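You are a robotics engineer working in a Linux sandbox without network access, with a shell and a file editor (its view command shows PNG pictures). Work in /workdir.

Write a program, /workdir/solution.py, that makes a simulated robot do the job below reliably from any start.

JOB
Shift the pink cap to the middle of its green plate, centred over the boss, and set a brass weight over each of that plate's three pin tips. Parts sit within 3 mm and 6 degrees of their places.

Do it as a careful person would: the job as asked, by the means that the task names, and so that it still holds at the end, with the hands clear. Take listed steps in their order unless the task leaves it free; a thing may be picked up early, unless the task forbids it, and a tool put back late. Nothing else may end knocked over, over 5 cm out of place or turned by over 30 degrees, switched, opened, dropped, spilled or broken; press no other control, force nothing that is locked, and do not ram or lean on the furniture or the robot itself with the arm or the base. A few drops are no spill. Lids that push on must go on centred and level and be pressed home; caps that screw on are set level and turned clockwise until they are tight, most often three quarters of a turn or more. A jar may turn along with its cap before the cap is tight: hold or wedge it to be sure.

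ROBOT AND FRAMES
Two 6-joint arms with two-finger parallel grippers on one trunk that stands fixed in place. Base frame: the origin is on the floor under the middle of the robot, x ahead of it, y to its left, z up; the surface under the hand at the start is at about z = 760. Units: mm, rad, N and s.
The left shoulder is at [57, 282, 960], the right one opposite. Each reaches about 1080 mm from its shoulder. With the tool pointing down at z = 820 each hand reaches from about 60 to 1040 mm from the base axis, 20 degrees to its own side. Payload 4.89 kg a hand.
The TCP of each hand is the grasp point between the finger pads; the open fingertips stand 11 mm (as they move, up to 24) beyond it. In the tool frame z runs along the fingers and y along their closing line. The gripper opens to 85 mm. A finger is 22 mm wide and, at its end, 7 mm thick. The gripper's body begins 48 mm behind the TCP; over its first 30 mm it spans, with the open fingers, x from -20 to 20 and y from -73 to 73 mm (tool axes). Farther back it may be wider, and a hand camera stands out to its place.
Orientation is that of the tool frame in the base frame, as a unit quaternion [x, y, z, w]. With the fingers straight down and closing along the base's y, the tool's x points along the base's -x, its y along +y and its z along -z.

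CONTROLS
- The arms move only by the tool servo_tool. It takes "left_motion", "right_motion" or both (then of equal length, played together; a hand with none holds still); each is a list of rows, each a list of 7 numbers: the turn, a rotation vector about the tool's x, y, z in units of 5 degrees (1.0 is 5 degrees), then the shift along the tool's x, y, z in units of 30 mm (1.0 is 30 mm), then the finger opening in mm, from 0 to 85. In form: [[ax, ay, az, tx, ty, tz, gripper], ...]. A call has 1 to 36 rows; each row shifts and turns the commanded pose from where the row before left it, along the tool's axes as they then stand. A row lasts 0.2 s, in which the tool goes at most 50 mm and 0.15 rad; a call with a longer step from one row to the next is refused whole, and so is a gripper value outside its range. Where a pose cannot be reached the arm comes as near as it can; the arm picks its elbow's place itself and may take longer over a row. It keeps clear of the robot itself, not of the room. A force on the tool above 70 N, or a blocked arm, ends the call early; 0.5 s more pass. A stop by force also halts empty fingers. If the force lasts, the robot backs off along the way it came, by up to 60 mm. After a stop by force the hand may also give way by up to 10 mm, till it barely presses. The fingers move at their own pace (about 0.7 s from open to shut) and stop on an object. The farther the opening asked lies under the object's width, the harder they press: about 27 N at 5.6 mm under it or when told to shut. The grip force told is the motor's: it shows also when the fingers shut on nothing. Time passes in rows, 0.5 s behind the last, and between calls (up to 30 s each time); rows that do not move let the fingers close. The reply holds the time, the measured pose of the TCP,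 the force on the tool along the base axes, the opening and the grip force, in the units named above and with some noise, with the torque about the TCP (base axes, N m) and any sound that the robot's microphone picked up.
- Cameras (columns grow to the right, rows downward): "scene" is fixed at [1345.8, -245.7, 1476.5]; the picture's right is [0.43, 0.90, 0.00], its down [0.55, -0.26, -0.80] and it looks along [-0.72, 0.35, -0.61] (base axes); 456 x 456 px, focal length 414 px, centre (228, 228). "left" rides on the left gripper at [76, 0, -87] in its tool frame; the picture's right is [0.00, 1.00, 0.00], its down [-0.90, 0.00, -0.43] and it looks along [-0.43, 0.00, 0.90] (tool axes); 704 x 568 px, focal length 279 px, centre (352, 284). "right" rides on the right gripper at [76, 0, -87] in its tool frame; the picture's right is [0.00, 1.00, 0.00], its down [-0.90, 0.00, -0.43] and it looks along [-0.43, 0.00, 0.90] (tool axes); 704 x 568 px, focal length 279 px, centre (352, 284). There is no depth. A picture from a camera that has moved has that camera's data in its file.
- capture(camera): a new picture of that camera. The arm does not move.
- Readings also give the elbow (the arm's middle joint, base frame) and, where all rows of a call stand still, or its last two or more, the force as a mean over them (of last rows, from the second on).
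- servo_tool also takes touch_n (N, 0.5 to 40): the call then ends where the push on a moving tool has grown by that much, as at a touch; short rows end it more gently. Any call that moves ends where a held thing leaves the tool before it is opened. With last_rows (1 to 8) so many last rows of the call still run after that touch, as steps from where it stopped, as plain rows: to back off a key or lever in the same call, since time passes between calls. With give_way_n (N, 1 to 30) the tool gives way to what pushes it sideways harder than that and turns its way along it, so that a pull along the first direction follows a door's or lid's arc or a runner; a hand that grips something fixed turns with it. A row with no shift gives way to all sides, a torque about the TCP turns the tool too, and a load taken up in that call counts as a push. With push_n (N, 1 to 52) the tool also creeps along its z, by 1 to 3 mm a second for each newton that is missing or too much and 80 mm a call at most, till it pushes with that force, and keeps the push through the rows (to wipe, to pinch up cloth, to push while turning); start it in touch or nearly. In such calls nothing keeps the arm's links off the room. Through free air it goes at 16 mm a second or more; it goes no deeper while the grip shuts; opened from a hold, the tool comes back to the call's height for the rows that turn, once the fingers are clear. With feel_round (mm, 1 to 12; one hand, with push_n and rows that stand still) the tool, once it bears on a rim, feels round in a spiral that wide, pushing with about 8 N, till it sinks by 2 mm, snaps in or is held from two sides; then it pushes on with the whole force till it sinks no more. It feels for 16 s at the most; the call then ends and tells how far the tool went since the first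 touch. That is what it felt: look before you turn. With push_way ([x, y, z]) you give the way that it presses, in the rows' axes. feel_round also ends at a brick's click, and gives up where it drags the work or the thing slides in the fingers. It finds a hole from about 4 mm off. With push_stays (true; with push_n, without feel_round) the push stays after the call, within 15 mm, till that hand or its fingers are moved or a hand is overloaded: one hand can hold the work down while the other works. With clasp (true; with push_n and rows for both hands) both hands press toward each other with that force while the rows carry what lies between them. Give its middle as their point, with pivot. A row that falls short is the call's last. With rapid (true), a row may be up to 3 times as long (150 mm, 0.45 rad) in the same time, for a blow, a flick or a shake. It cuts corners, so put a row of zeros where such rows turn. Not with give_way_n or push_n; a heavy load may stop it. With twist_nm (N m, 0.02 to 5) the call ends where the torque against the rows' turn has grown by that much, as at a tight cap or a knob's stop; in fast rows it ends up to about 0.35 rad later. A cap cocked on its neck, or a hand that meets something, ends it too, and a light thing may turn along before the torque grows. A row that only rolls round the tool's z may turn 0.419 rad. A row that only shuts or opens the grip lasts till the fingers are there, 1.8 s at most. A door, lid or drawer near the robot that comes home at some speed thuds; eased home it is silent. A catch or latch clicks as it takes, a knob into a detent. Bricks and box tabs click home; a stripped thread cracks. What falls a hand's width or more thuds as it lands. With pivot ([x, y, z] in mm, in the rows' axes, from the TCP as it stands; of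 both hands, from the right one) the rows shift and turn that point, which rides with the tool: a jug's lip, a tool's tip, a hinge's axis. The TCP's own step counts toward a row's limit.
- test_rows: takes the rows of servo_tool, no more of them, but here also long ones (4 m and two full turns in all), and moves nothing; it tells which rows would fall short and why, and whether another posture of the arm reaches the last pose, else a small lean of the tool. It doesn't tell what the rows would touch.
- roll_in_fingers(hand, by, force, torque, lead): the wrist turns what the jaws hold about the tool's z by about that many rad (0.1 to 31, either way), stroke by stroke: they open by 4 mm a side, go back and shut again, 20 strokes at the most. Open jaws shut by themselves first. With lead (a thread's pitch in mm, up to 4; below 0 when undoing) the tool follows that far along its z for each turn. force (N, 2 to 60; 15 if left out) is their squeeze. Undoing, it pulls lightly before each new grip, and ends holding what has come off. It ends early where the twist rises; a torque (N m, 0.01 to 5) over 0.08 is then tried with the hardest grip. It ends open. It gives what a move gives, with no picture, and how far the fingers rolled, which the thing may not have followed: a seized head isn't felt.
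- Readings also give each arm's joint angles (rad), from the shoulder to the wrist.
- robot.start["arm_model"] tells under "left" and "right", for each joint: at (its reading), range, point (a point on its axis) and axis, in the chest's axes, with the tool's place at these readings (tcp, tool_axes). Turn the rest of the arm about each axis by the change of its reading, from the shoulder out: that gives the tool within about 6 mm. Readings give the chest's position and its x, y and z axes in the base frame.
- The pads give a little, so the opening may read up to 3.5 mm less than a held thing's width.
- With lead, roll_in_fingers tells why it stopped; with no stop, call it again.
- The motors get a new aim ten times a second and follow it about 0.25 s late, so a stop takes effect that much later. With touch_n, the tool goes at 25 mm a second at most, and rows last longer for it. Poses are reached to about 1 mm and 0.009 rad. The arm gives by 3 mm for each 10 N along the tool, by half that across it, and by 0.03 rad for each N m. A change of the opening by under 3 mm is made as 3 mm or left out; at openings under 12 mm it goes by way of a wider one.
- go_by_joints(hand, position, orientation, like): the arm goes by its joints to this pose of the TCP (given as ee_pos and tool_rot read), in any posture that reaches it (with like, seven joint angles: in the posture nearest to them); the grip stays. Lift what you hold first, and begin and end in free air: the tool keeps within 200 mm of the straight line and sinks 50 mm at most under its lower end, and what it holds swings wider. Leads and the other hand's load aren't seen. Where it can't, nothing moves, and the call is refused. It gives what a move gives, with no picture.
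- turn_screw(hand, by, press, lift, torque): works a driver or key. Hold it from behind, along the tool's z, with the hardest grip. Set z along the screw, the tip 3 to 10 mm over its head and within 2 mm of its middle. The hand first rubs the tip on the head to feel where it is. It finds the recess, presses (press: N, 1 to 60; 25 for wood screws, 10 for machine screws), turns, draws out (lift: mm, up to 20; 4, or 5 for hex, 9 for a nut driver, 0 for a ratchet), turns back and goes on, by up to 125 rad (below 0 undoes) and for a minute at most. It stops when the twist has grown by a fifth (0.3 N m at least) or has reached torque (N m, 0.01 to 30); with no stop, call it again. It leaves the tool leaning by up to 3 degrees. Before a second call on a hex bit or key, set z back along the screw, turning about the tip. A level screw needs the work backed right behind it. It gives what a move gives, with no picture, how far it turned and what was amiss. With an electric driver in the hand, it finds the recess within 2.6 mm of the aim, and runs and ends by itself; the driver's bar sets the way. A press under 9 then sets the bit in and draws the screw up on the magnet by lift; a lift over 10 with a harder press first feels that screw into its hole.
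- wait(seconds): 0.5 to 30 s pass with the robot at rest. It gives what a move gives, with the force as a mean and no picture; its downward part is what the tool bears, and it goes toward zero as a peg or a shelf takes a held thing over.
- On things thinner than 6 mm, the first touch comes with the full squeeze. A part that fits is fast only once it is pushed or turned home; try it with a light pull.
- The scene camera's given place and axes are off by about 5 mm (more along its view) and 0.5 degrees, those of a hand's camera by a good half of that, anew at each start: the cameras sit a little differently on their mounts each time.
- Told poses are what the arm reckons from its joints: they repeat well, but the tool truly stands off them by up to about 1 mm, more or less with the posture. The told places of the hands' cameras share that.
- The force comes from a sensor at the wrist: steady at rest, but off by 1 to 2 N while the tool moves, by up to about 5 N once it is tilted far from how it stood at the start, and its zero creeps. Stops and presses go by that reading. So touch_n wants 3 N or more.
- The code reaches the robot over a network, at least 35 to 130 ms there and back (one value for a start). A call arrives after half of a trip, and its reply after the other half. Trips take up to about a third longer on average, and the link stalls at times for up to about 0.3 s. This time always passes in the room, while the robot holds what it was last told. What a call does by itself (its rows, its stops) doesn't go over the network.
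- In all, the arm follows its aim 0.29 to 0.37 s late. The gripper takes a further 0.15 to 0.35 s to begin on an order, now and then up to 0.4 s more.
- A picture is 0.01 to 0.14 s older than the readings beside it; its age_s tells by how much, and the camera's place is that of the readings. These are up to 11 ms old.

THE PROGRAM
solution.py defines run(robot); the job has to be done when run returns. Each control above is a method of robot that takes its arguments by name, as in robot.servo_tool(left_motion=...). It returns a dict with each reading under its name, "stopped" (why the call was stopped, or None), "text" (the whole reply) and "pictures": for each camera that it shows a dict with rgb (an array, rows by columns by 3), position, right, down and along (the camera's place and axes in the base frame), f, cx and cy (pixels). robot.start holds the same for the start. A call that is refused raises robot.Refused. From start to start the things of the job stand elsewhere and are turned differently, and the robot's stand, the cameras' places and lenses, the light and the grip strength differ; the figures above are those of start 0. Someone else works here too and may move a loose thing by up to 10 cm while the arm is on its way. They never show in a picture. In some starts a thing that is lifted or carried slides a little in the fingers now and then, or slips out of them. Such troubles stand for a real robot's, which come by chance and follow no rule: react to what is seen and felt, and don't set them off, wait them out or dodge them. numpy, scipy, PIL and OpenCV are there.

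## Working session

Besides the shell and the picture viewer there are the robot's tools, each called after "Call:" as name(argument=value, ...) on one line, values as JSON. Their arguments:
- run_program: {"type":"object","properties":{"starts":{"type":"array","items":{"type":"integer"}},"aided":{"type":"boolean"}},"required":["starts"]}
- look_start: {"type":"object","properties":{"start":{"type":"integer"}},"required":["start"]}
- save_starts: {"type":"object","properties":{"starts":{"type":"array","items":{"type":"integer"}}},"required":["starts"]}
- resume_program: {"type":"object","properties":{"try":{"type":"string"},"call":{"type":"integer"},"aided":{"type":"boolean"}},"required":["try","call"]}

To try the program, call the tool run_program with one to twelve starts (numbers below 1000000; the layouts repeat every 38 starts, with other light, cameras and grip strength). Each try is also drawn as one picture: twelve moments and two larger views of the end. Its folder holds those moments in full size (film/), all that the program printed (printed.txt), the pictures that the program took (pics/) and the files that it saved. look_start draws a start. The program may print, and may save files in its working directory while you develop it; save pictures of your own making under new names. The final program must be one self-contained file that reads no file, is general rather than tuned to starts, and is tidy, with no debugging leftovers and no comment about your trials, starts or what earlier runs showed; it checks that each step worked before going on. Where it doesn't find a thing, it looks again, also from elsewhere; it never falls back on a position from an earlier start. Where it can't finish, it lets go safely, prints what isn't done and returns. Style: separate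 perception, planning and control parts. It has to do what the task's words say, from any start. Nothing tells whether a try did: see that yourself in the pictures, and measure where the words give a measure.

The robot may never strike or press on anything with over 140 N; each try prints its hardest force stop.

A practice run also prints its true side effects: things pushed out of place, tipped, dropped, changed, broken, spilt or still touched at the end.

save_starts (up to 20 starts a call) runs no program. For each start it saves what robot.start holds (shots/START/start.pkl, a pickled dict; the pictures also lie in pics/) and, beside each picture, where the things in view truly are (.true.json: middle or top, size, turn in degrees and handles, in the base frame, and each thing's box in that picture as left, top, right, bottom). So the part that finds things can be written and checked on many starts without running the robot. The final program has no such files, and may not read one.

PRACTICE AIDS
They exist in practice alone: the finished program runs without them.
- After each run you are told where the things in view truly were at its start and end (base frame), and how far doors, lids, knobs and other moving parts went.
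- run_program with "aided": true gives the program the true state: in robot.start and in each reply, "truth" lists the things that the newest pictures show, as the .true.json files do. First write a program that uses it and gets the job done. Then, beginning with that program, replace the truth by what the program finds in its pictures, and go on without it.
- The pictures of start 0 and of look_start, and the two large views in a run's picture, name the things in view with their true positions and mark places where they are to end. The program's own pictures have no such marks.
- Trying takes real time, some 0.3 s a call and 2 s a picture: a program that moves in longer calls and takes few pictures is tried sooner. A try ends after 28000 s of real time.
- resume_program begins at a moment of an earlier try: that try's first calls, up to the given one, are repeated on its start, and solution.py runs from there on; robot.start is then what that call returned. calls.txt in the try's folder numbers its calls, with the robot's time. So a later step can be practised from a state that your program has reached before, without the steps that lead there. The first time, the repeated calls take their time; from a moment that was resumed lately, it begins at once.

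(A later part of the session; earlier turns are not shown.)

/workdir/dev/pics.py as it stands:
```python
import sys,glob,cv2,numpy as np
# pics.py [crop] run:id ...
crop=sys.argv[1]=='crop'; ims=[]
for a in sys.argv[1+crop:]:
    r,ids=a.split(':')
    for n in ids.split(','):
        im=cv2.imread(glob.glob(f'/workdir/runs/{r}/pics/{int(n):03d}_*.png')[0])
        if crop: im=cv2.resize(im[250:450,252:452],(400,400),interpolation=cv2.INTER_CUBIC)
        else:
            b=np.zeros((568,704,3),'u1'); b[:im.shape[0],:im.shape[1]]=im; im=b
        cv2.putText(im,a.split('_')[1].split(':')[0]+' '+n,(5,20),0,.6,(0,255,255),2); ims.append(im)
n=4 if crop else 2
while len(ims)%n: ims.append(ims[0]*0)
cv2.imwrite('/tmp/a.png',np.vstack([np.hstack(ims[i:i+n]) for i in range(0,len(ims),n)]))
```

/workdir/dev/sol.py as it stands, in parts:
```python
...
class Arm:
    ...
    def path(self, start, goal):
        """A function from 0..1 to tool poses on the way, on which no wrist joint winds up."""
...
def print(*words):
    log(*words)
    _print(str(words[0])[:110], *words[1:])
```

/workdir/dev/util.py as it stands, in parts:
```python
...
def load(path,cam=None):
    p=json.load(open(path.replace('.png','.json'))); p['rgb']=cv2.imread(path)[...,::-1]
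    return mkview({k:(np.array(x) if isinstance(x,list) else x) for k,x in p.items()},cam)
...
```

Call:
run_program(starts=[380,381,382,383,384,385,386,387,388,389,390,391])

```text
start 380: the program ran to its end; ended at 240 s after 113 calls; force stops 0; side effects: none; picture: runs/031_start380/film.png
truly, at the start (base frame, mm): pink cap middle [881.0, 155.0, 817.0], turned -122.0 degrees; brass weight middle [495.0, -73.0, 775.0], turned 57.0 degrees; brass weight middle [646.0, -151.0, 775.0], turned -170.0 degrees; brass weight middle [559.0, 4.0, 775.0], turned 143.0 degrees; sponge middle [660.0, -320.0, 776.0]; ink pad middle [665.0, 395.0, 768.0], turned -90.0 degrees; rubber stamp middle [685.0, 510.0, 799.0], turned -85.0 degrees; batch card middle [665.0, 235.0, 760.0], its own corners [[608.0, 165.0, 760.0], [712.0, 157.0, 760.0], [723.0, 305.0, 760.0], [618.0, 312.0, 760.0]], 100% lying open; sample cup middle [710.0, -510.0, 793.0], turned -90.0 degrees; bench scale tare button middle [801.0, -446.0, 779.0], slid to -0.0 (shut 0.0, open 2.0); blank left-hand green plate middle [873.0, -111.0, 767.0], turned -88.0 degrees; bench scale middle [900.0, -375.0, 769.0], turned -90.0 degrees
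truly, at the end (base frame, mm): pink cap middle [982.0, 224.0, 815.0], turned -95.0 degrees; brass weight middle [1078.0, 248.0, 817.0], turned 96.0 degrees; brass weight middle [866.0, 131.0, 817.0], turned -145.0 degrees; brass weight middle [1078.0, 130.0, 817.0], turned 176.0 degrees; scrap tin middle [635.0, -685.0, 785.0], turned -90.0 degrees
truly, parts that move: bench scale tare button slides from 0 (shut) to 2 (open) mm: -0 at the start, -0 to -0 on the way, -0 at the end; short fixture drawer slides from 0 (shut) to 420 (open) mm: 0 at the start, 0 to 0.2 on the way, 0.2 at the end
Done: the cap and the three weights are in place.

start 381: the program ran to its end; ended at 255 s after 117 calls; force stops 0; side effects: none; picture: runs/031_start381/film.png
truly, at the start (base frame, mm): pink cap middle [789.0, 224.0, 817.0], turned -162.0 degrees; brass weight middle [523.0, -94.0, 775.0], turned -66.0 degrees; brass weight middle [497.0, 29.0, 775.0], turned -144.0 degrees; brass weight middle [548.0, -27.0, 775.0], turned -146.0 degrees; sponge middle [560.0, -270.0, 776.0]; ink pad middle [565.0, 445.0, 768.0], turned -90.0 degrees; rubber stamp middle [585.0, 560.0, 799.0], turned -85.0 degrees; batch card middle [565.0, 285.0, 760.0], its own corners [[508.0, 215.0, 760.0], [612.0, 207.0, 760.0], [623.0, 355.0, 760.0], [518.0, 362.0, 760.0]], 100% lying open; blank left-hand green plate middle [773.0, -61.0, 767.0], turned -88.0 degrees; hex key middle [550.0, 115.0, 762.0], turned -65.0 degrees; bench scale tare button middle [701.0, -396.0, 779.0], slid to -0.0 (shut 0.0, open 2.0); sample cup middle [610.0, -460.0, 793.0], turned -90.0 degrees; glued left-hand green plate middle [917.0, 276.0, 805.0], turned -90.0 degrees; short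 fixture drawer middle [891.0, 405.0, 750.0], slid to 0.0 (shut 0.0, open 420.0); bench scale middle [800.0, -325.0, 769.0], turned -90.0 degrees
truly, at the end (base frame, mm): pink cap middle [883.0, 273.0, 815.0], turned -137.0 degrees; brass weight middle [978.0, 298.0, 817.0], turned -30.0 degrees; brass weight middle [978.0, 181.0, 817.0], turned -123.0 degrees; brass weight middle [768.0, 181.0, 817.0], turned -108.0 degrees; scrap tin middle [535.0, -635.0, 785.0], turned -90.0 degrees; mixing stick middle [633.0, -650.0, 831.0], turned -90.0 degrees; rubber stamp middle [585.0, 560.0, 799.0], turned -85.0 degrees; ink pad middle [565.0, 445.0, 768.0], turned -90.0 degrees; stick pot middle [650.0, -650.0, 797.0], turned -90.0 degrees; sample cup middle [610.0, -460.0, 793.0], turned -90.0 degrees; sample cup middle [650.0, -545.0, 793.0], turned -90.0 degrees
truly, parts that move: bench scale tare button slides from 0 (shut) to 2 (open) mm: -0 at the start, -0 to -0 on the way, -0 at the end; short fixture drawer slides from 0 (shut) to 420 (open) mm: 0 at the start, 0 to 0 on the way, 0 at the end
Trouble: the weight is no longer where it was seen.
Done: the cap and the three weights are in place.

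start 382: the program ran to its end; ended at 347 s after 166 calls; force stops 0; side effects: none; picture: runs/031_start382/film.png
truly, at the start (base frame, mm): pink cap middle [872.0, 162.0, 817.0], turned -11.0 degrees; brass weight middle [632.0, -104.0, 775.0], turned 151.0 degrees; brass weight middle [573.0, -212.0, 775.0], turned -113.0 degrees; brass weight middle [653.0, -205.0, 775.0], turned -23.0 degrees; batch card middle [665.0, 185.0, 760.0], its own corners [[608.0, 115.0, 760.0], [712.0, 107.0, 760.0], [723.0, 255.0, 760.0], [618.0, 262.0, 760.0]], 100% lying open; ink pad middle [665.0, 345.0, 768.0], turned -90.0 degrees; sponge middle [660.0, -370.0, 776.0]; rubber stamp middle [685.0, 460.0, 799.0], turned -85.0 degrees; hex key middle [650.0, 15.0, 762.0], turned -65.0 degrees
truly, at the end (base frame, mm): pink cap middle [982.0, 174.0, 815.0], turned 109.0 degrees; brass weight middle [1078.0, 80.0, 817.0], turned -170.0 degrees; brass weight middle [868.0, 81.0, 817.0], turned -82.0 degrees; brass weight middle [1078.0, 198.0, 817.0], turned 27.0 degrees; scrap tin middle [635.0, -735.0, 785.0], turned -90.0 degrees
truly, parts that move: short fixture drawer slides from 0 (shut) to 420 (open) mm: 0 at the start, 0 to 0 on the way, 0 at the end; bench scale tare button slides from 0 (shut) to 2 (open) mm: -0 at the start, -0 to -0 on the way, -0 at the end
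Trouble: the cap slipped out of the fingers.
Trouble: stopped in row 5 (left hand): the held thing left the tool.
Trouble: stopped in row 8 (left hand): the held thing left the tool.
Trouble: stopped in row 11 (left hand): the held thing left the tool.
Done: the cap and the three weights are in place.

start 383: the program ran to its end; ended at 254 s after 119 calls; force stops 0; side effects: none; picture: runs/031_start383/film.png
truly, at the start (base frame, mm): pink cap middle [828.0, 228.0, 817.0], turned -92.0 degrees; brass weight middle [568.0, -80.0, 775.0], turned 177.0 degrees; brass weight middle [566.0, -16.0, 775.0], turned 122.0 degrees; brass weight middle [559.0, -128.0, 775.0], turned -115.0 degrees; sponge middle [610.0, -270.0, 776.0]; batch card middle [615.0, 285.0, 760.0], its own corners [[558.0, 215.0, 760.0], [662.0, 207.0, 760.0], [673.0, 355.0, 760.0], [568.0, 362.0, 760.0]], 100% lying open; ink pad middle [615.0, 445.0, 768.0], turned -90.0 degrees; hex key middle [600.0, 115.0, 762.0], turned -65.0 degrees; rubber stamp middle [635.0, 560.0, 799.0], turned -85.0 degrees; blank left-hand green plate middle [823.0, -61.0, 767.0], turned -88.0 degrees; sample cup middle [660.0, -460.0, 793.0], turned -90.0 degrees; bench scale middle [850.0, -325.0, 769.0], turned -90.0 degrees; glued left-hand green plate middle [967.0, 276.0, 805.0], turned -90.0 degrees
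truly, at the end (base frame, mm): pink cap middle [931.0, 275.0, 815.0], turned -83.0 degrees; brass weight middle [1029.0, 298.0, 817.0], turned -141.0 degrees; brass weight middle [817.0, 181.0, 817.0], turned 144.0 degrees; brass weight middle [1029.0, 181.0, 817.0], turned -71.0 degrees; scrap tin middle [585.0, -635.0, 785.0], turned -90.0 degrees; rubber stamp middle [635.0, 560.0, 799.0], turned -85.0 degrees; mixing stick middle [683.0, -650.0, 831.0], turned -90.0 degrees; ink pad middle [615.0, 445.0, 768.0], turned -90.0 degrees
truly, parts that move: short fixture drawer slides from 0 (shut) to 420 (open) mm: 0 at the start, 0 to 0 on the way, 0 at the end
Trouble: stopped in row 8 (left hand): the held thing left the tool.
Done: the cap and the three weights are in place.

start 384: the program ran to its end; ended at 609 s after 240 calls; force stops 0; side effects: none; picture: runs/031_start384/film.png
truly, at the start (base frame, mm): pink cap middle [921.0, 164.0, 817.0], turned 55.0 degrees; brass weight middle [690.0, -122.0, 775.0], turned -71.0 degrees; brass weight middle [634.0, -124.0, 775.0], turned -59.0 degrees; brass weight middle [584.0, -67.0, 775.0], turned -69.0 degrees; sponge middle [710.0, -420.0, 776.0]; ink pad middle [715.0, 295.0, 768.0], turned -90.0 degrees; batch card middle [715.0, 135.0, 760.0], its own corners [[658.0, 65.0, 760.0], [762.0, 57.0, 760.0], [773.0, 205.0, 760.0], [668.0, 212.0, 760.0]], 100% lying open; sample cup middle [760.0, -610.0, 793.0], turned -90.0 degrees; blank left-hand green plate middle [923.0, -211.0, 767.0], turned -88.0 degrees; bench scale tare button middle [851.0, -546.0, 779.0], slid to -0.0 (shut 0.0, open 2.0)
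truly, at the end (base frame, mm): pink cap middle [1031.0, 123.0, 815.0], turned 59.0 degrees; brass weight middle [1128.0, 30.0, 817.0], turned 108.0 degrees; brass weight middle [1128.0, 147.0, 817.0], turned 28.0 degrees; brass weight middle [917.0, 30.0, 817.0], turned -56.0 degrees
truly, parts that move: bench scale tare button slides from 0 (shut) to 2 (open) mm: -0 at the start, -0 to -0 on the way, -0 at the end; short fixture drawer slides from 0 (shut) to 420 (open) mm: 0 at the start, 0 to 158.7 on the way, 0 at the end
Trouble: stopped in row 5 (left hand): the held thing left the tool.
Trouble: stopped in row 10 (left hand): the held thing left the tool.
Trouble: stopped in row 8 (left hand): the held thing left the tool.
Done: the cap and the three weights are in place.

start 385: the program ran to its end; ended at 235 s after 109 calls; force stops 0; side effects: none; picture: runs/031_start385/film.png
truly, at the start (base frame, mm): pink cap middle [821.0, 133.0, 817.0], turned 167.0 degrees; brass weight middle [570.0, -230.0, 775.0], turned 162.0 degrees; brass weight middle [453.0, -263.0, 775.0], turned -114.0 degrees; brass weight middle [527.0, -278.0, 775.0], turned -121.0 degrees; sponge middle [610.0, -420.0, 776.0]; sample cup middle [660.0, -610.0, 793.0], turned -90.0 degrees; bench scale tare button middle [751.0, -546.0, 779.0], slid to -0.0 (shut 0.0, open 2.0); batch card middle [615.0, 135.0, 760.0], its own corners [[557.0, 65.0, 760.0], [662.0, 58.0, 760.0], [673.0, 205.0, 760.0], [568.0, 212.0, 760.0]], 100% lying open; bench scale middle [850.0, -475.0, 769.0], turned -90.0 degrees; hex key middle [600.0, -35.0, 762.0], turned -65.0 degrees; sample cup middle [700.0, -695.0, 793.0], turned -90.0 degrees; ink pad middle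 [615.0, 295.0, 768.0], turned -90.0 degrees; blank left-hand green plate middle [823.0, -211.0, 767.0], turned -88.0 degrees; mixing stick middle [683.0, -800.0, 831.0], turned -90.0 degrees
truly, at the end (base frame, mm): pink cap middle [932.0, 124.0, 815.0], turned 165.0 degrees; brass weight middle [816.0, 31.0, 817.0], turned -171.0 degrees; brass weight middle [1028.0, 31.0, 817.0], turned -67.0 degrees; brass weight middle [1029.0, 148.0, 817.0], turned -75.0 degrees; scrap tin middle [585.0, -785.0, 785.0], turned -90.0 degrees; sample cup middle [660.0, -610.0, 793.0], turned -90.0 degrees
truly, parts that move: bench scale tare button slides from 0 (shut) to 2 (open) mm: -0 at the start, -0 to -0 on the way, -0 at the end; short fixture drawer slides from 0 (shut) to 420 (open) mm: 0 at the start, 0 to 0.1 on the way, 0.1 at the end
Done: the cap and the three weights are in place.

start 386: the program ran to its end; ended at 248 s after 112 calls; force stops 0; side effects: none; picture: runs/031_start386/film.png
truly, at the start (base frame, mm): pink cap middle [778.0, 48.0, 817.0], turned 55.0 degrees; brass weight middle [558.0, -188.0, 775.0], turned -96.0 degrees; brass weight middle [505.0, -236.0, 775.0], turned -147.0 degrees; brass weight middle [443.0, -244.0, 775.0], turned -154.0 degrees; sponge middle [560.0, -470.0, 776.0]; blank left-hand green plate middle [773.0, -261.0, 767.0], turned -88.0 degrees; batch card middle [565.0, 85.0, 760.0], its own corners [[507.0, 15.0, 760.0], [612.0, 7.0, 760.0], [623.0, 155.0, 760.0], [518.0, 162.0, 760.0]], 100% lying open; ink pad middle [565.0, 245.0, 768.0], turned -90.0 degrees; bench scale tare button middle [701.0, -596.0, 779.0], slid to -0.0 (shut 0.0, open 2.0); bench scale middle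 [800.0, -525.0, 769.0], turned -90.0 degrees; sample cup middle [610.0, -660.0, 793.0], turned -90.0 degrees; rubber stamp middle [585.0, 360.0, 799.0], turned -85.0 degrees; hex key middle [550.0, -85.0, 762.0], turned -65.0 degrees; glue pump middle [867.0, -715.0, 934.0], slid to -0.0 (shut 0.0, open 13.0)
truly, at the end (base frame, mm): pink cap middle [881.0, 74.0, 815.0], turned 58.0 degrees; brass weight middle [978.0, -19.0, 817.0], turned -62.0 degrees; brass weight middle [978.0, 98.0, 817.0], turned -115.0 degrees; brass weight middle [766.0, -19.0, 817.0], turned -128.0 degrees; sample cup middle [610.0, -660.0, 793.0], turned -90.0 degrees; sponge middle [560.0, -470.0, 776.0]; scrap tin middle [535.0, -835.0, 785.0], turned -90.0 degrees; sample cup middle [650.0, -745.0, 793.0], turned -90.0 degrees
truly, parts that move: bench scale tare button slides from 0 (shut) to 2 (open) mm: -0 at the start, -0 to -0 on the way, -0 at the end; glue pump slides from 0 (shut) to 13 (open) mm: -0 at the start, -0 to -0 on the way, -0 at the end; short fixture drawer slides from 0 (shut) to 420 (open) mm: 0 at the start, 0 to 0.4 on the way, 0.3 at the end
Done: the cap and the three weights are in place.

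start 387: the program ran to its end; ended at 233 s after 108 calls; force stops 0; side effects: none; picture: runs/031_start387/film.png
truly, at the start (base frame, mm): pink cap middle [852.0, 55.0, 816.0], turned 148.0 degrees; brass weight middle [487.0, -134.0, 775.0], turned 112.0 degrees; brass weight middle [665.0, -57.0, 775.0], turned 57.0 degrees; brass weight middle [448.0, -241.0, 775.0], turned 143.0 degrees; batch card middle [565.0, 135.0, 760.0], its own corners [[508.0, 65.0, 760.0], [612.0, 57.0, 760.0], [623.0, 205.0, 760.0], [518.0, 212.0, 760.0]], 100% lying open; ink pad middle [565.0, 295.0, 768.0], turned -90.0 degrees; hex key middle [550.0, -35.0, 762.0], turned -65.0 degrees; sponge middle [560.0, -420.0, 776.0]; rubber stamp middle [585.0, 410.0, 799.0], turned -85.0 degrees; bench scale tare button middle [701.0, -546.0, 779.0], slid to -0.0 (shut 0.0, open 2.0); sample cup middle [610.0, -610.0, 793.0], turned -90.0 degrees; bench scale middle [800.0, -475.0, 769.0], turned -90.0 degrees; blank left-hand green plate middle [773.0, -211.0, 767.0], turned -88.0 degrees; glued left-hand green plate middle [917.0, 126.0, 805.0], turned -90.0 degrees; glue pump middle [867.0, -665.0, 934.0], slid to -0.0 (shut 0.0, open 13.0)
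truly, at the end (base frame, mm): pink cap middle [882.0, 124.0, 815.0], turned 155.0 degrees; brass weight middle [977.0, 31.0, 817.0], turned 136.0 degrees; brass weight middle [979.0, 148.0, 817.0], turned 67.0 degrees; brass weight middle [767.0, 30.0, 817.0], turned 173.0 degrees; sample cup middle [610.0, -610.0, 793.0], turned -90.0 degrees; scrap tin middle [535.0, -785.0, 785.0], turned -90.0 degrees; sponge middle [560.0, -420.0, 776.0]; sample cup middle [650.0, -695.0, 793.0], turned -90.0 degrees
truly, parts that move: bench scale tare button slides from 0 (shut) to 2 (open) mm: -0 at the start, -0 to -0 on the way, -0 at the end; glue pump slides from 0 (shut) to 13 (open) mm: -0 at the start, -0 to -0 on the way, -0 at the end; short fixture drawer slides from 0 (shut) to 420 (open) mm: 0 at the start, 0 to 0 on the way, 0 at the end
Done: the cap and the three weights are in place.

start 388: the program ran to its end; ended at 397 s after 177 calls; force stops 0; side effects: none; picture: runs/031_start388/film.png
truly, at the start (base frame, mm): pink cap middle [861.0, 49.0, 816.0], turned -171.0 degrees; brass weight middle [546.0, -261.0, 775.0], turned 123.0 degrees; brass weight middle [630.0, -386.0, 775.0], turned 83.0 degrees; brass weight middle [666.0, -284.0, 775.0], turned 53.0 degrees; batch card middle [665.0, 85.0, 760.0], its own corners [[607.0, 15.0, 760.0], [712.0, 8.0, 760.0], [723.0, 155.0, 760.0], [618.0, 162.0, 760.0]], 100% lying open; sponge middle [660.0, -470.0, 776.0]; hex key middle [650.0, -85.0, 762.0], turned -65.0 degrees; ink pad middle [665.0, 245.0, 768.0], turned -90.0 degrees
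truly, at the end (base frame, mm): pink cap middle [980.0, 75.0, 815.0], turned -169.0 degrees; brass weight middle [1078.0, 98.0, 817.0], turned -149.0 degrees; brass weight middle [867.0, -19.0, 817.0], turned 111.0 degrees; brass weight middle [1078.0, -19.0, 817.0], turned 46.0 degrees
truly, parts that move: short fixture drawer slides from 0 (shut) to 420 (open) mm: 0 at the start, 0 to 0 on the way, 0 at the end; bench scale tare button slides from 0 (shut) to 2 (open) mm: -0 at the start, -0 to -0 on the way, -0 at the end
Trouble: stopped in row 7 (left hand): the held thing left the tool.
Trouble: stopped in row 7 (left hand): the held thing left the tool.
Trouble: stopped in row 3 (left hand): the held thing left the tool.
Trouble: stopped in row 5 (left hand): the held thing left the tool.
Trouble: stopped in row 6 (left hand): the held thing left the tool.
Done: the cap and the three weights are in place.

start 389: the program ran to its end; ended at 729 s after 366 calls; force stops 0; side effects: hold weight on the floor; picture: runs/031_start389/film.png
truly, at the start (base frame, mm): pink cap middle [783.0, 151.0, 817.0], turned 152.0 degrees; brass weight middle [549.0, -195.0, 775.0], turned -47.0 degrees; brass weight middle [540.0, -108.0, 775.0], turned 149.0 degrees; brass weight middle [430.0, -72.0, 775.0], turned 168.0 degrees; sponge middle [560.0, -370.0, 776.0]; batch card middle [565.0, 185.0, 760.0], its own corners [[507.0, 115.0, 760.0], [612.0, 108.0, 760.0], [623.0, 255.0, 760.0], [518.0, 262.0, 760.0]], 100% lying open; hex key middle [550.0, 15.0, 762.0], turned -65.0 degrees; blank left-hand green plate middle [773.0, -161.0, 767.0], turned -88.0 degrees; ink pad middle [565.0, 345.0, 768.0], turned -90.0 degrees; rubber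 stamp middle [585.0, 460.0, 799.0], turned -85.0 degrees
truly, at the end (base frame, mm): pink cap middle [881.0, 174.0, 815.0], turned -40.0 degrees; brass weight middle [978.0, 198.0, 817.0], turned -101.0 degrees; scrap tin middle [535.0, -735.0, 785.0], turned -90.0 degrees; sample cup middle [610.0, -560.0, 793.0], turned -90.0 degrees; mixing stick middle [633.0, -750.0, 831.0], turned -90.0 degrees; rubber stamp middle [585.0, 460.0, 799.0], turned -85.0 degrees; sample cup middle [650.0, -645.0, 793.0], turned -90.0 degrees; stick pot middle [650.0, -750.0, 797.0], turned -90.0 degrees; sponge middle [560.0, -370.0, 776.0]
truly, parts that move: short fixture drawer slides from 0 (shut) to 420 (open) mm: 0 at the start, 0 to 0 on the way, 0 at the end; bench scale tare button slides from 0 (shut) to 2 (open) mm: -0 at the start, -0 to -0 on the way, -0 at the end; glue pump slides from 0 (shut) to 13 (open) mm: -0 at the start, -0 to -0 on the way, -0 at the end
Trouble: the cap slipped out of the fingers.
Trouble: stopped in row 5 (left hand): the held thing left the tool.
Trouble: stopped in row 5 (left hand): the held thing left the tool.
Trouble: stopped in row 8 (left hand): the held thing left the tool.
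Trouble: stopped in row 19 (left hand): the held thing left the tool.
Trouble: stopped in row 8 (left hand): the held thing left the tool.
Trouble: stopped in row 8 (left hand): the held thing left the tool.
There is no weight that can be taken.
There is no weight that can be taken.
Not done: a weight over the near corner pin.

start 390: the program ran to its end; ended at 289 s after 127 calls; force stops 0; side effects: none; picture: runs/031_start390/film.png
truly, at the start (base frame, mm): pink cap middle [756.0, 255.0, 772.0], turned -13.0 degrees; brass weight middle [546.0, 88.0, 775.0], turned -53.0 degrees; brass weight middle [605.0, -65.0, 775.0], turned 46.0 degrees; brass weight middle [669.0, -13.0, 775.0], turned -71.0 degrees; ink pad middle [665.0, 445.0, 768.0], turned -90.0 degrees; rubber stamp middle [685.0, 560.0, 799.0], turned -85.0 degrees; batch card middle [665.0, 285.0, 760.0], its own corners [[608.0, 215.0, 760.0], [712.0, 207.0, 760.0], [723.0, 355.0, 760.0], [618.0, 362.0, 760.0]], 100% lying open; sponge middle [660.0, -270.0, 776.0]; hex key middle [650.0, 115.0, 762.0], turned -65.0 degrees; blank left-hand green plate middle [873.0, -61.0, 767.0], turned -88.0 degrees; glued left-hand green plate middle [1017.0, 276.0, 805.0], turned -90.0 degrees
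truly, at the end (base frame, mm): pink cap middle [981.0, 273.0, 815.0], turned 138.0 degrees; brass weight middle [1078.0, 298.0, 817.0], turned -28.0 degrees; brass weight middle [867.0, 180.0, 817.0], turned 70.0 degrees; brass weight middle [1078.0, 180.0, 817.0], turned -22.0 degrees; scrap tin middle [635.0, -635.0, 785.0], turned -90.0 degrees
truly, parts that move: short fixture drawer slides from 0 (shut) to 420 (open) mm: 0 at the start, 0 to 0 on the way, 0 at the end; bench scale tare button slides from 0 (shut) to 2 (open) mm: -0 at the start, -0 to -0 on the way, -0 at the end
Done: the cap and the three weights are in place.

start 391: the program ran to its end; ended at 348 s after 158 calls; force stops 0; side effects: none; picture: runs/031_start391/film.png
truly, at the start (base frame, mm): pink cap middle [873.0, 129.0, 816.0], turned 22.0 degrees; brass weight middle [527.0, -229.0, 775.0], turned -92.0 degrees; brass weight middle [426.0, -33.0, 775.0], turned 69.0 degrees; brass weight middle [553.0, -132.0, 775.0], turned 48.0 degrees; batch card middle [565.0, 185.0, 760.0], its own corners [[508.0, 115.0, 760.0], [612.0, 107.0, 760.0], [623.0, 255.0, 760.0], [518.0, 262.0, 760.0]], 100% lying open; sponge middle [560.0, -370.0, 776.0]; hex key middle [550.0, 15.0, 762.0], turned -65.0 degrees; blank left-hand green plate middle [773.0, -161.0, 767.0], turned -88.0 degrees; ink pad middle [565.0, 345.0, 768.0], turned -90.0 degrees; bench scale tare button middle [701.0, -496.0, 779.0], slid to -0.0 (shut 0.0, open 2.0); rubber stamp middle [585.0, 460.0, 799.0], turned -85.0 degrees; bench scale middle [800.0, -425.0, 769.0], turned -90.0 degrees; sample cup middle [610.0, -560.0, 793.0], turned -90.0 degrees; glued left-hand green plate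 middle [917.0, 176.0, 805.0], turned -90.0 degrees
truly, at the end (base frame, mm): pink cap middle [882.0, 174.0, 815.0], turned 22.0 degrees; brass weight middle [978.0, 198.0, 817.0], turned -18.0 degrees; brass weight middle [766.0, 81.0, 817.0], turned 94.0 degrees; brass weight middle [978.0, 80.0, 817.0], turned 81.0 degrees; scrap tin middle [535.0, -735.0, 785.0], turned -90.0 degrees; sample cup middle [610.0, -560.0, 793.0], turned -90.0 degrees; mixing stick middle [633.0, -750.0, 831.0], turned -90.0 degrees; rubber stamp middle [585.0, 460.0, 799.0], turned -85.0 degrees; sample cup middle [650.0, -645.0, 793.0], turned -90.0 degrees; stick pot middle [650.0, -750.0, 797.0], turned -90.0 degrees
truly, parts that move: bench scale tare button slides from 0 (shut) to 2 (open) mm: -0 at the start, -0 to -0 on the way, -0 at the end; short fixture drawer slides from 0 (shut) to 420 (open) mm: 0 at the start, 0 to 0 on the way, 0 at the end
Trouble: stopped in row 6 (left hand): the held thing left the tool.
Trouble: stopped in row 5 (left hand): the held thing left the tool.
Trouble: stopped in row 16 (left hand): the held thing left the tool.
Done: the cap and the three weights are in place.
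```

View /workdir/runs/031_start389/film.png

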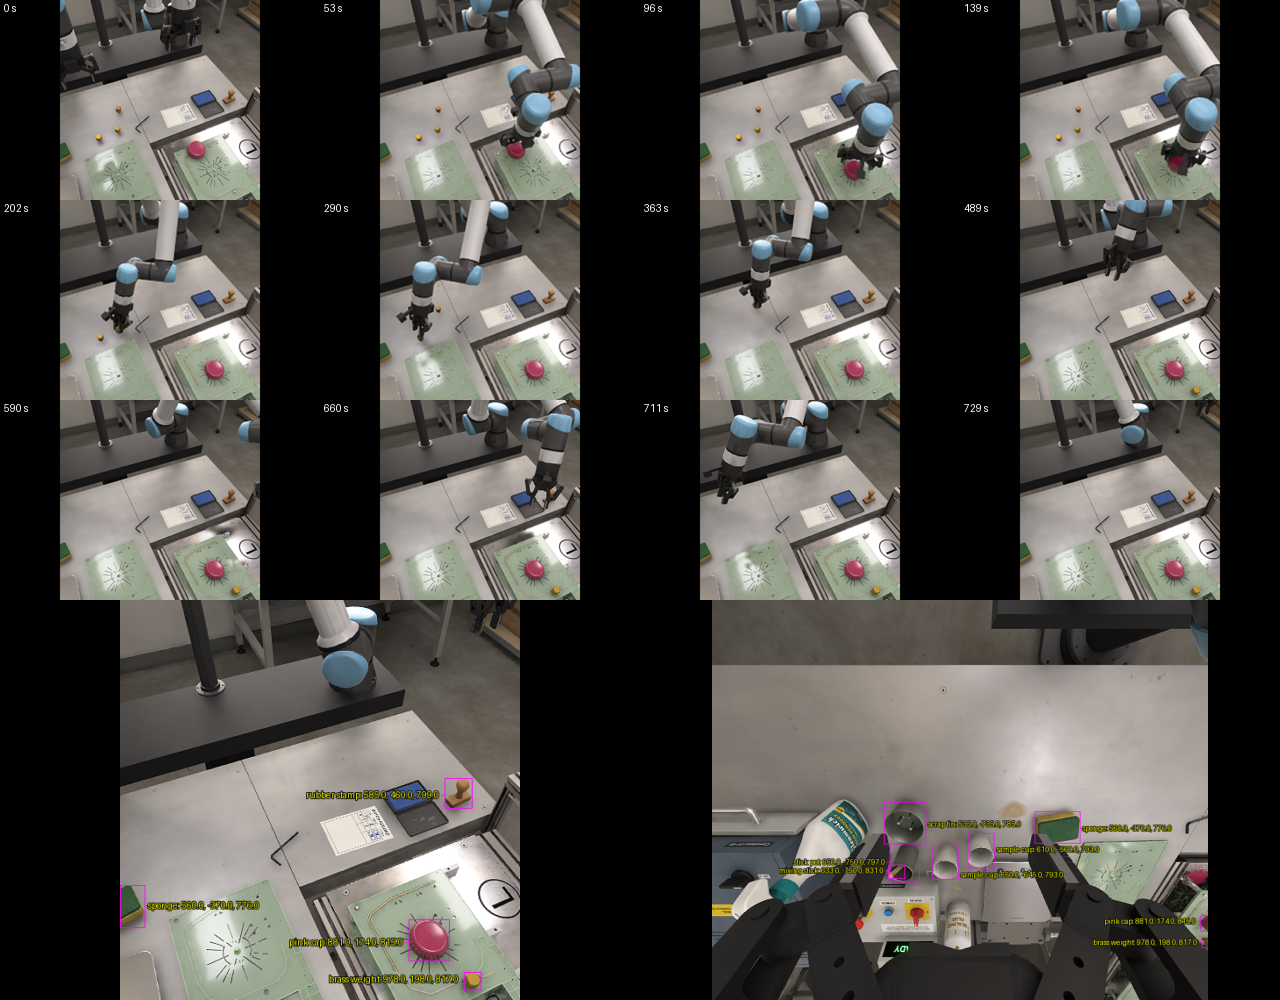

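```bash
cd /workdir; cat > dev/t40.py <<'EOF'
import sys,glob,json,os,numpy as np
np.set_printoptions(suppress=True,precision=2,linewidth=200)
r,a,b=sys.argv[1],int(sys.argv[2]),int(sys.argv[3])
for f in sorted(glob.glob(f'/workdir/runs/{r}/pics/*.json')):
    n=int(os.path.basename(f)[:3])
    if a<=n<=b:
        j=json.load(open(f)); R=np.array([j['right'],j['down'],j['along']]); p=np.array(j['position'])
        x=-0.9*R[1]-0.43*R[2]; z=-0.43*R[1]+0.9*R[2]
        print(os.path.basename(f),(p-76*x+87*z).round(),z)
EOF
python dev/t40.py 031_start389 140 330 | grep -v scene; sed -n 1,3p runs/031_start389/calls.txt
```

```text
142_left.json [601. 127. 796.] [ 0.24 -0.24 -0.94]
149_left.json [659. 285. 893.] [ 0.35 -0.36 -0.86]
151_left.json [508. 110. 892.] [ 0.35 -0.35 -0.86]
154_left.json [617. 284. 892.] [ 0.35 -0.37 -0.86]
156_left.json [470.  91. 892.] [ 0.18 -0.19 -0.96]
158_left.json [595. 173. 892.] [ 0.02 -0.09 -0.99]
160_left.json [606.  43. 893.] [ 0.19 -0.46 -0.86]
162_left.json [386. -52. 892.] [ 0.2  -0.46 -0.86]
165_left.json [ 548. -185.  840.] [ 0.13 -0.32 -0.94]
168_left.json [ 552. -184.  795.] [ 0.13 -0.32 -0.94]
176_left.json [976.  79. 858.] [ 0.29 -0.19 -0.94]
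183_left.json [922. 276. 911.] [ 0.39 -0.32 -0.86]
185_left.json [780. 108. 911.] [ 0.38 -0.33 -0.86]
187_left.json [659. 284. 892.] [ 0.36 -0.35 -0.86]
189_left.json [508. 109. 891.] [ 0.36 -0.35 -0.86]
191_left.json [616. 285. 892.] [ 0.35 -0.36 -0.86]
193_left.json [469.  92. 893.] [ 0.18 -0.19 -0.96]
196_left.json [594. 174. 893.] [ 0.02 -0.09 -0.99]
198_left.json [605.  43. 893.] [ 0.19 -0.46 -0.86]
200_left.json [385. -51. 893.] [ 0.2  -0.46 -0.86]
202_left.json [429. -67. 842.] [ 0.1  -0.25 -0.96]
205_left.json [431. -69. 797.] [ 0.1  -0.24 -0.96]
211_left.json [505.  77. 893.] [ 0.17 -0.47 -0.86]
213_left.json [325. -43. 893.] [ 0.17 -0.47 -0.86]
215_left.json [439. -16. 892.] [-0.02 -0.09 -0.99]
218_left.json [387. -83. 841.] [ 0.49  0.11 -0.86]
221_left.json [385. -81. 796.] [ 0.49  0.11 -0.86]
229_left.json [980. 215. 850.] [ 0.03 -0.86 -0.5 ]
234_left.json [979. 215. 849.] [ 0.03 -0.86 -0.51]
243_left.json [912. 334. 910.] [ 0.41 -0.3  -0.86]
245_left.json [781. 158. 910.] [ 0.4  -0.3  -0.86]
247_left.json [505.  77. 891.] [ 0.17 -0.47 -0.86]
249_left.json [326. -44. 893.] [ 0.17 -0.47 -0.86]
252_left.json [657. 285. 893.] [ 0.35 -0.36 -0.86]
254_left.json [507. 110. 893.] [ 0.35 -0.36 -0.86]
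256_left.json [616. 284. 892.] [ 0.35 -0.36 -0.86]
258_left.json [469.  91. 892.] [ 0.18 -0.19 -0.96]
260_left.json [594. 173. 892.] [ 0.02 -0.09 -0.99]
262_left.json [605.  43. 893.] [ 0.2  -0.46 -0.86]
264_left.json [385. -53. 893.] [ 0.2  -0.46 -0.86]
266_left.json [626.   1. 893.] [ 0.18 -0.47 -0.86]
269_left.json [402. -86. 893.] [ 0.18 -0.47 -0.86]
271_left.json [ 486.   89. 1001.] [ 0.23 -0.45 -0.86]
274_left.json [ 645. -202.  894.] [ 0.1  -0.5  -0.86]
276_left.json [ 409. -250.  894.] [ 0.1  -0.49 -0.86]
278_left.json [ 567. -291.  893.] [-0.03 -0.09 -0.99]
280_left.json [ 679. -210.  894.] [ 0.11 -0.49 -0.86]
282_left.json [ 445. -262.  894.] [ 0.11 -0.49 -0.86]
284_left.json [ 604. -300.  894.] [-0.02 -0.09 -0.99]
287_left.json [529. 447. 892.] [ 0.26 -0.04 -0.96]
289_left.json [528. 379. 892.] [ 0.26 -0.04 -0.96]
291_left.json [542. 446. 893.] [ 0.07 -0.05 -0.99]
293_left.json [958. 378. 892.] [ 0.41 -0.28 -0.86]
295_left.json [823. 180. 892.] [ 0.41 -0.28 -0.87]
297_left.json [ 729.  251. 1000.] [ 0.38 -0.32 -0.86]
300_left.json [1016.  216.  892.] [ 0.36 -0.34 -0.87]
302_left.json [851.  42. 892.] [ 0.36 -0.34 -0.86]
304_left.json [541. 446. 892.] [ 0.26 -0.03 -0.96]
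306_left.json [511. 383. 892.] [-0.  0. -1.]
308_left.json [523. 447. 892.] [ 0.07 -0.05 -0.99]
310_left.json [ 484.  341. 1000.] [ 0.23 -0.12 -0.96]
313_left.json [550. 447. 892.] [ 0.25 -0.06 -0.96]
315_left.json [539. 361. 891.] [ 0.25 -0.06 -0.96]
317_left.json [559. 446. 892.] [ 0.06 -0.06 -0.99]
319_left.json [744. -62. 999.] [ 0.24 -0.44 -0.86]
322_left.json [1015.  268.  891.] [ 0.38 -0.32 -0.86]
324_left.json [859.  85. 892.] [ 0.38 -0.32 -0.87]
326_left.json [ 494. -194.  999.] [ 0.08 -0.49 -0.86]
329_left.json [ 808.  418. 1000.] [ 0.44 -0.22 -0.87]
1 4.5 s servo_tool
2 10.2 s servo_tool
3 10.3 s capture
```

```bash
cd /workdir && wc -l solution.py && ls runs | tail -15 && ls runs/031_start389 && cat runs/031_start389/printed.txt | tail -20 && sed -n 135,160p runs/031_start389/calls.txt | cut -c1-220
```

```text
1507 solution.py
030_start4
030_start6
030_start7
031_start380
031_start381
031_start382
031_start383
031_start384
031_start385
031_start386
031_start387
031_start388
031_start389
031_start390
031_start391
calls.txt
film
film.png
pics
printed.txt
solution.py
Trouble: the cap slipped out of the fingers.
Trouble: stopped in row 5 (left hand): the held thing left the tool.
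Trouble: stopped in row 5 (left hand): the held thing left the tool.
Trouble: stopped in row 8 (left hand): the held thing left the tool.
Trouble: stopped in row 19 (left hand): the held thing left the tool.
Trouble: stopped in row 8 (left hand): the held thing left the tool.
Trouble: stopped in row 8 (left hand): the held thing left the tool.
There is no weight that can be taken.
There is no weight that can be taken.
Not done: a weight over the near corner pin.
135 290.4 s capture
136 293.2 s servo_tool
137 295.4 s servo_tool
138 295.5 s capture
139 298.0 s servo_tool
140 305.9 s servo_tool
141 307.6 s servo_tool
142 308.9 s servo_tool
143 311.1 s servo_tool
144 312.6 s servo_tool
145 312.7 s capture
146 314.4 s servo_tool
147 317.1 s servo_tool
148 319.0 s servo_tool
149 321.5 s servo_tool
150 324.6 s servo_tool
151 324.7 s capture
152 327.6 s servo_tool
153 327.8 s capture
154 331.0 s servo_tool
155 331.1 s capture
156 334.1 s servo_tool
157 334.2 s capture
158 337.4 s servo_tool
159 337.5 s capture
160 340.7 s servo_tool
```

```bash
cd /workdir && ls runs/031_start389/pics | grep png | tr '\n' ' ' && python dev/pics.py 031_start389:142,149,151,154
```

```text
000_left.png 000_right.png 000_scene.png 004_left.png 006_left.png 009_left.png 011_left.png 014_left.png 017_left.png 019_left.png 022_left.png 025_left.png 028_left.png 040_left.png 042_left.png 045_left.png 048_left.png 051_left.png 060_left.png 062_left.png 065_left.png 067_left.png 071_left.png 078_left.png 085_left.png 088_left.png 090_left.png 092_left.png 095_left.png 098_left.png 105_left.png 108_left.png 110_left.png 114_left.png 119_left.png 122_left.png 124_left.png 127_left.png 134_left.png 137_left.png 139_left.png 142_left.png 149_left.png 151_left.png 154_left.png 156_left.png 158_left.png 160_left.png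 162_left.png 165_left.png 168_left.png 176_left.png 183_left.png 185_left.png 187_left.png 189_left.png 191_left.png 193_left.png 196_left.png 198_left.png 200_left.png 202_left.png 205_left.png 211_left.png 213_left.png 215_left.png 218_left.png 221_left.png 229_left.png 234_left.png 243_left.png 245_left.png 247_left.png 249_left.png 252_left.png 254_left.png 256_left.png 258_left.png 260_left.png 262_left.png 264_left.png 266_left.png 269_left.png 271_left.png 272_scene.png 274_left.png 276_left.png 278_left.png 280_left.png 282_left.png 284_left.png 287_left.png 289_left.png 291_left.png 293_left.png 295_left.png 297_left.png 298_scene.png 300_left.png 302_left.png 304_left.png 306_left.png 308_left.png 310_left.png 311_scene.png 313_left.png 315_left.png 317_left.png 319_left.png 320_scene.png 322_left.png 324_left.png 326_left.png 327_scene.png 329_left.png 330_scene.png 332_left.png 334_left.png 336_left.png 337_scene.png 339_left.png 341_left.png 343_left.png 345_left.png 347_left.png 349_left.png 351_left.png 353_left.png 356_left.png 358_left.png 360_left.png 362_left.png 364_left.png 366_left.png 367_scene.png 369_left.png 370_scene.png 372_left.png 374_left.png 376_left.png 378_left.png 380_left.png 382_left.png 383_scene.png 385_left.png 386_scene.png 388_left.png 390_left.png 392_left.png 394_left.png 396_left.png 398_left.png 399_scene.png 401_left.png 402_scene.png 404_left.png 405_scene.png 
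```

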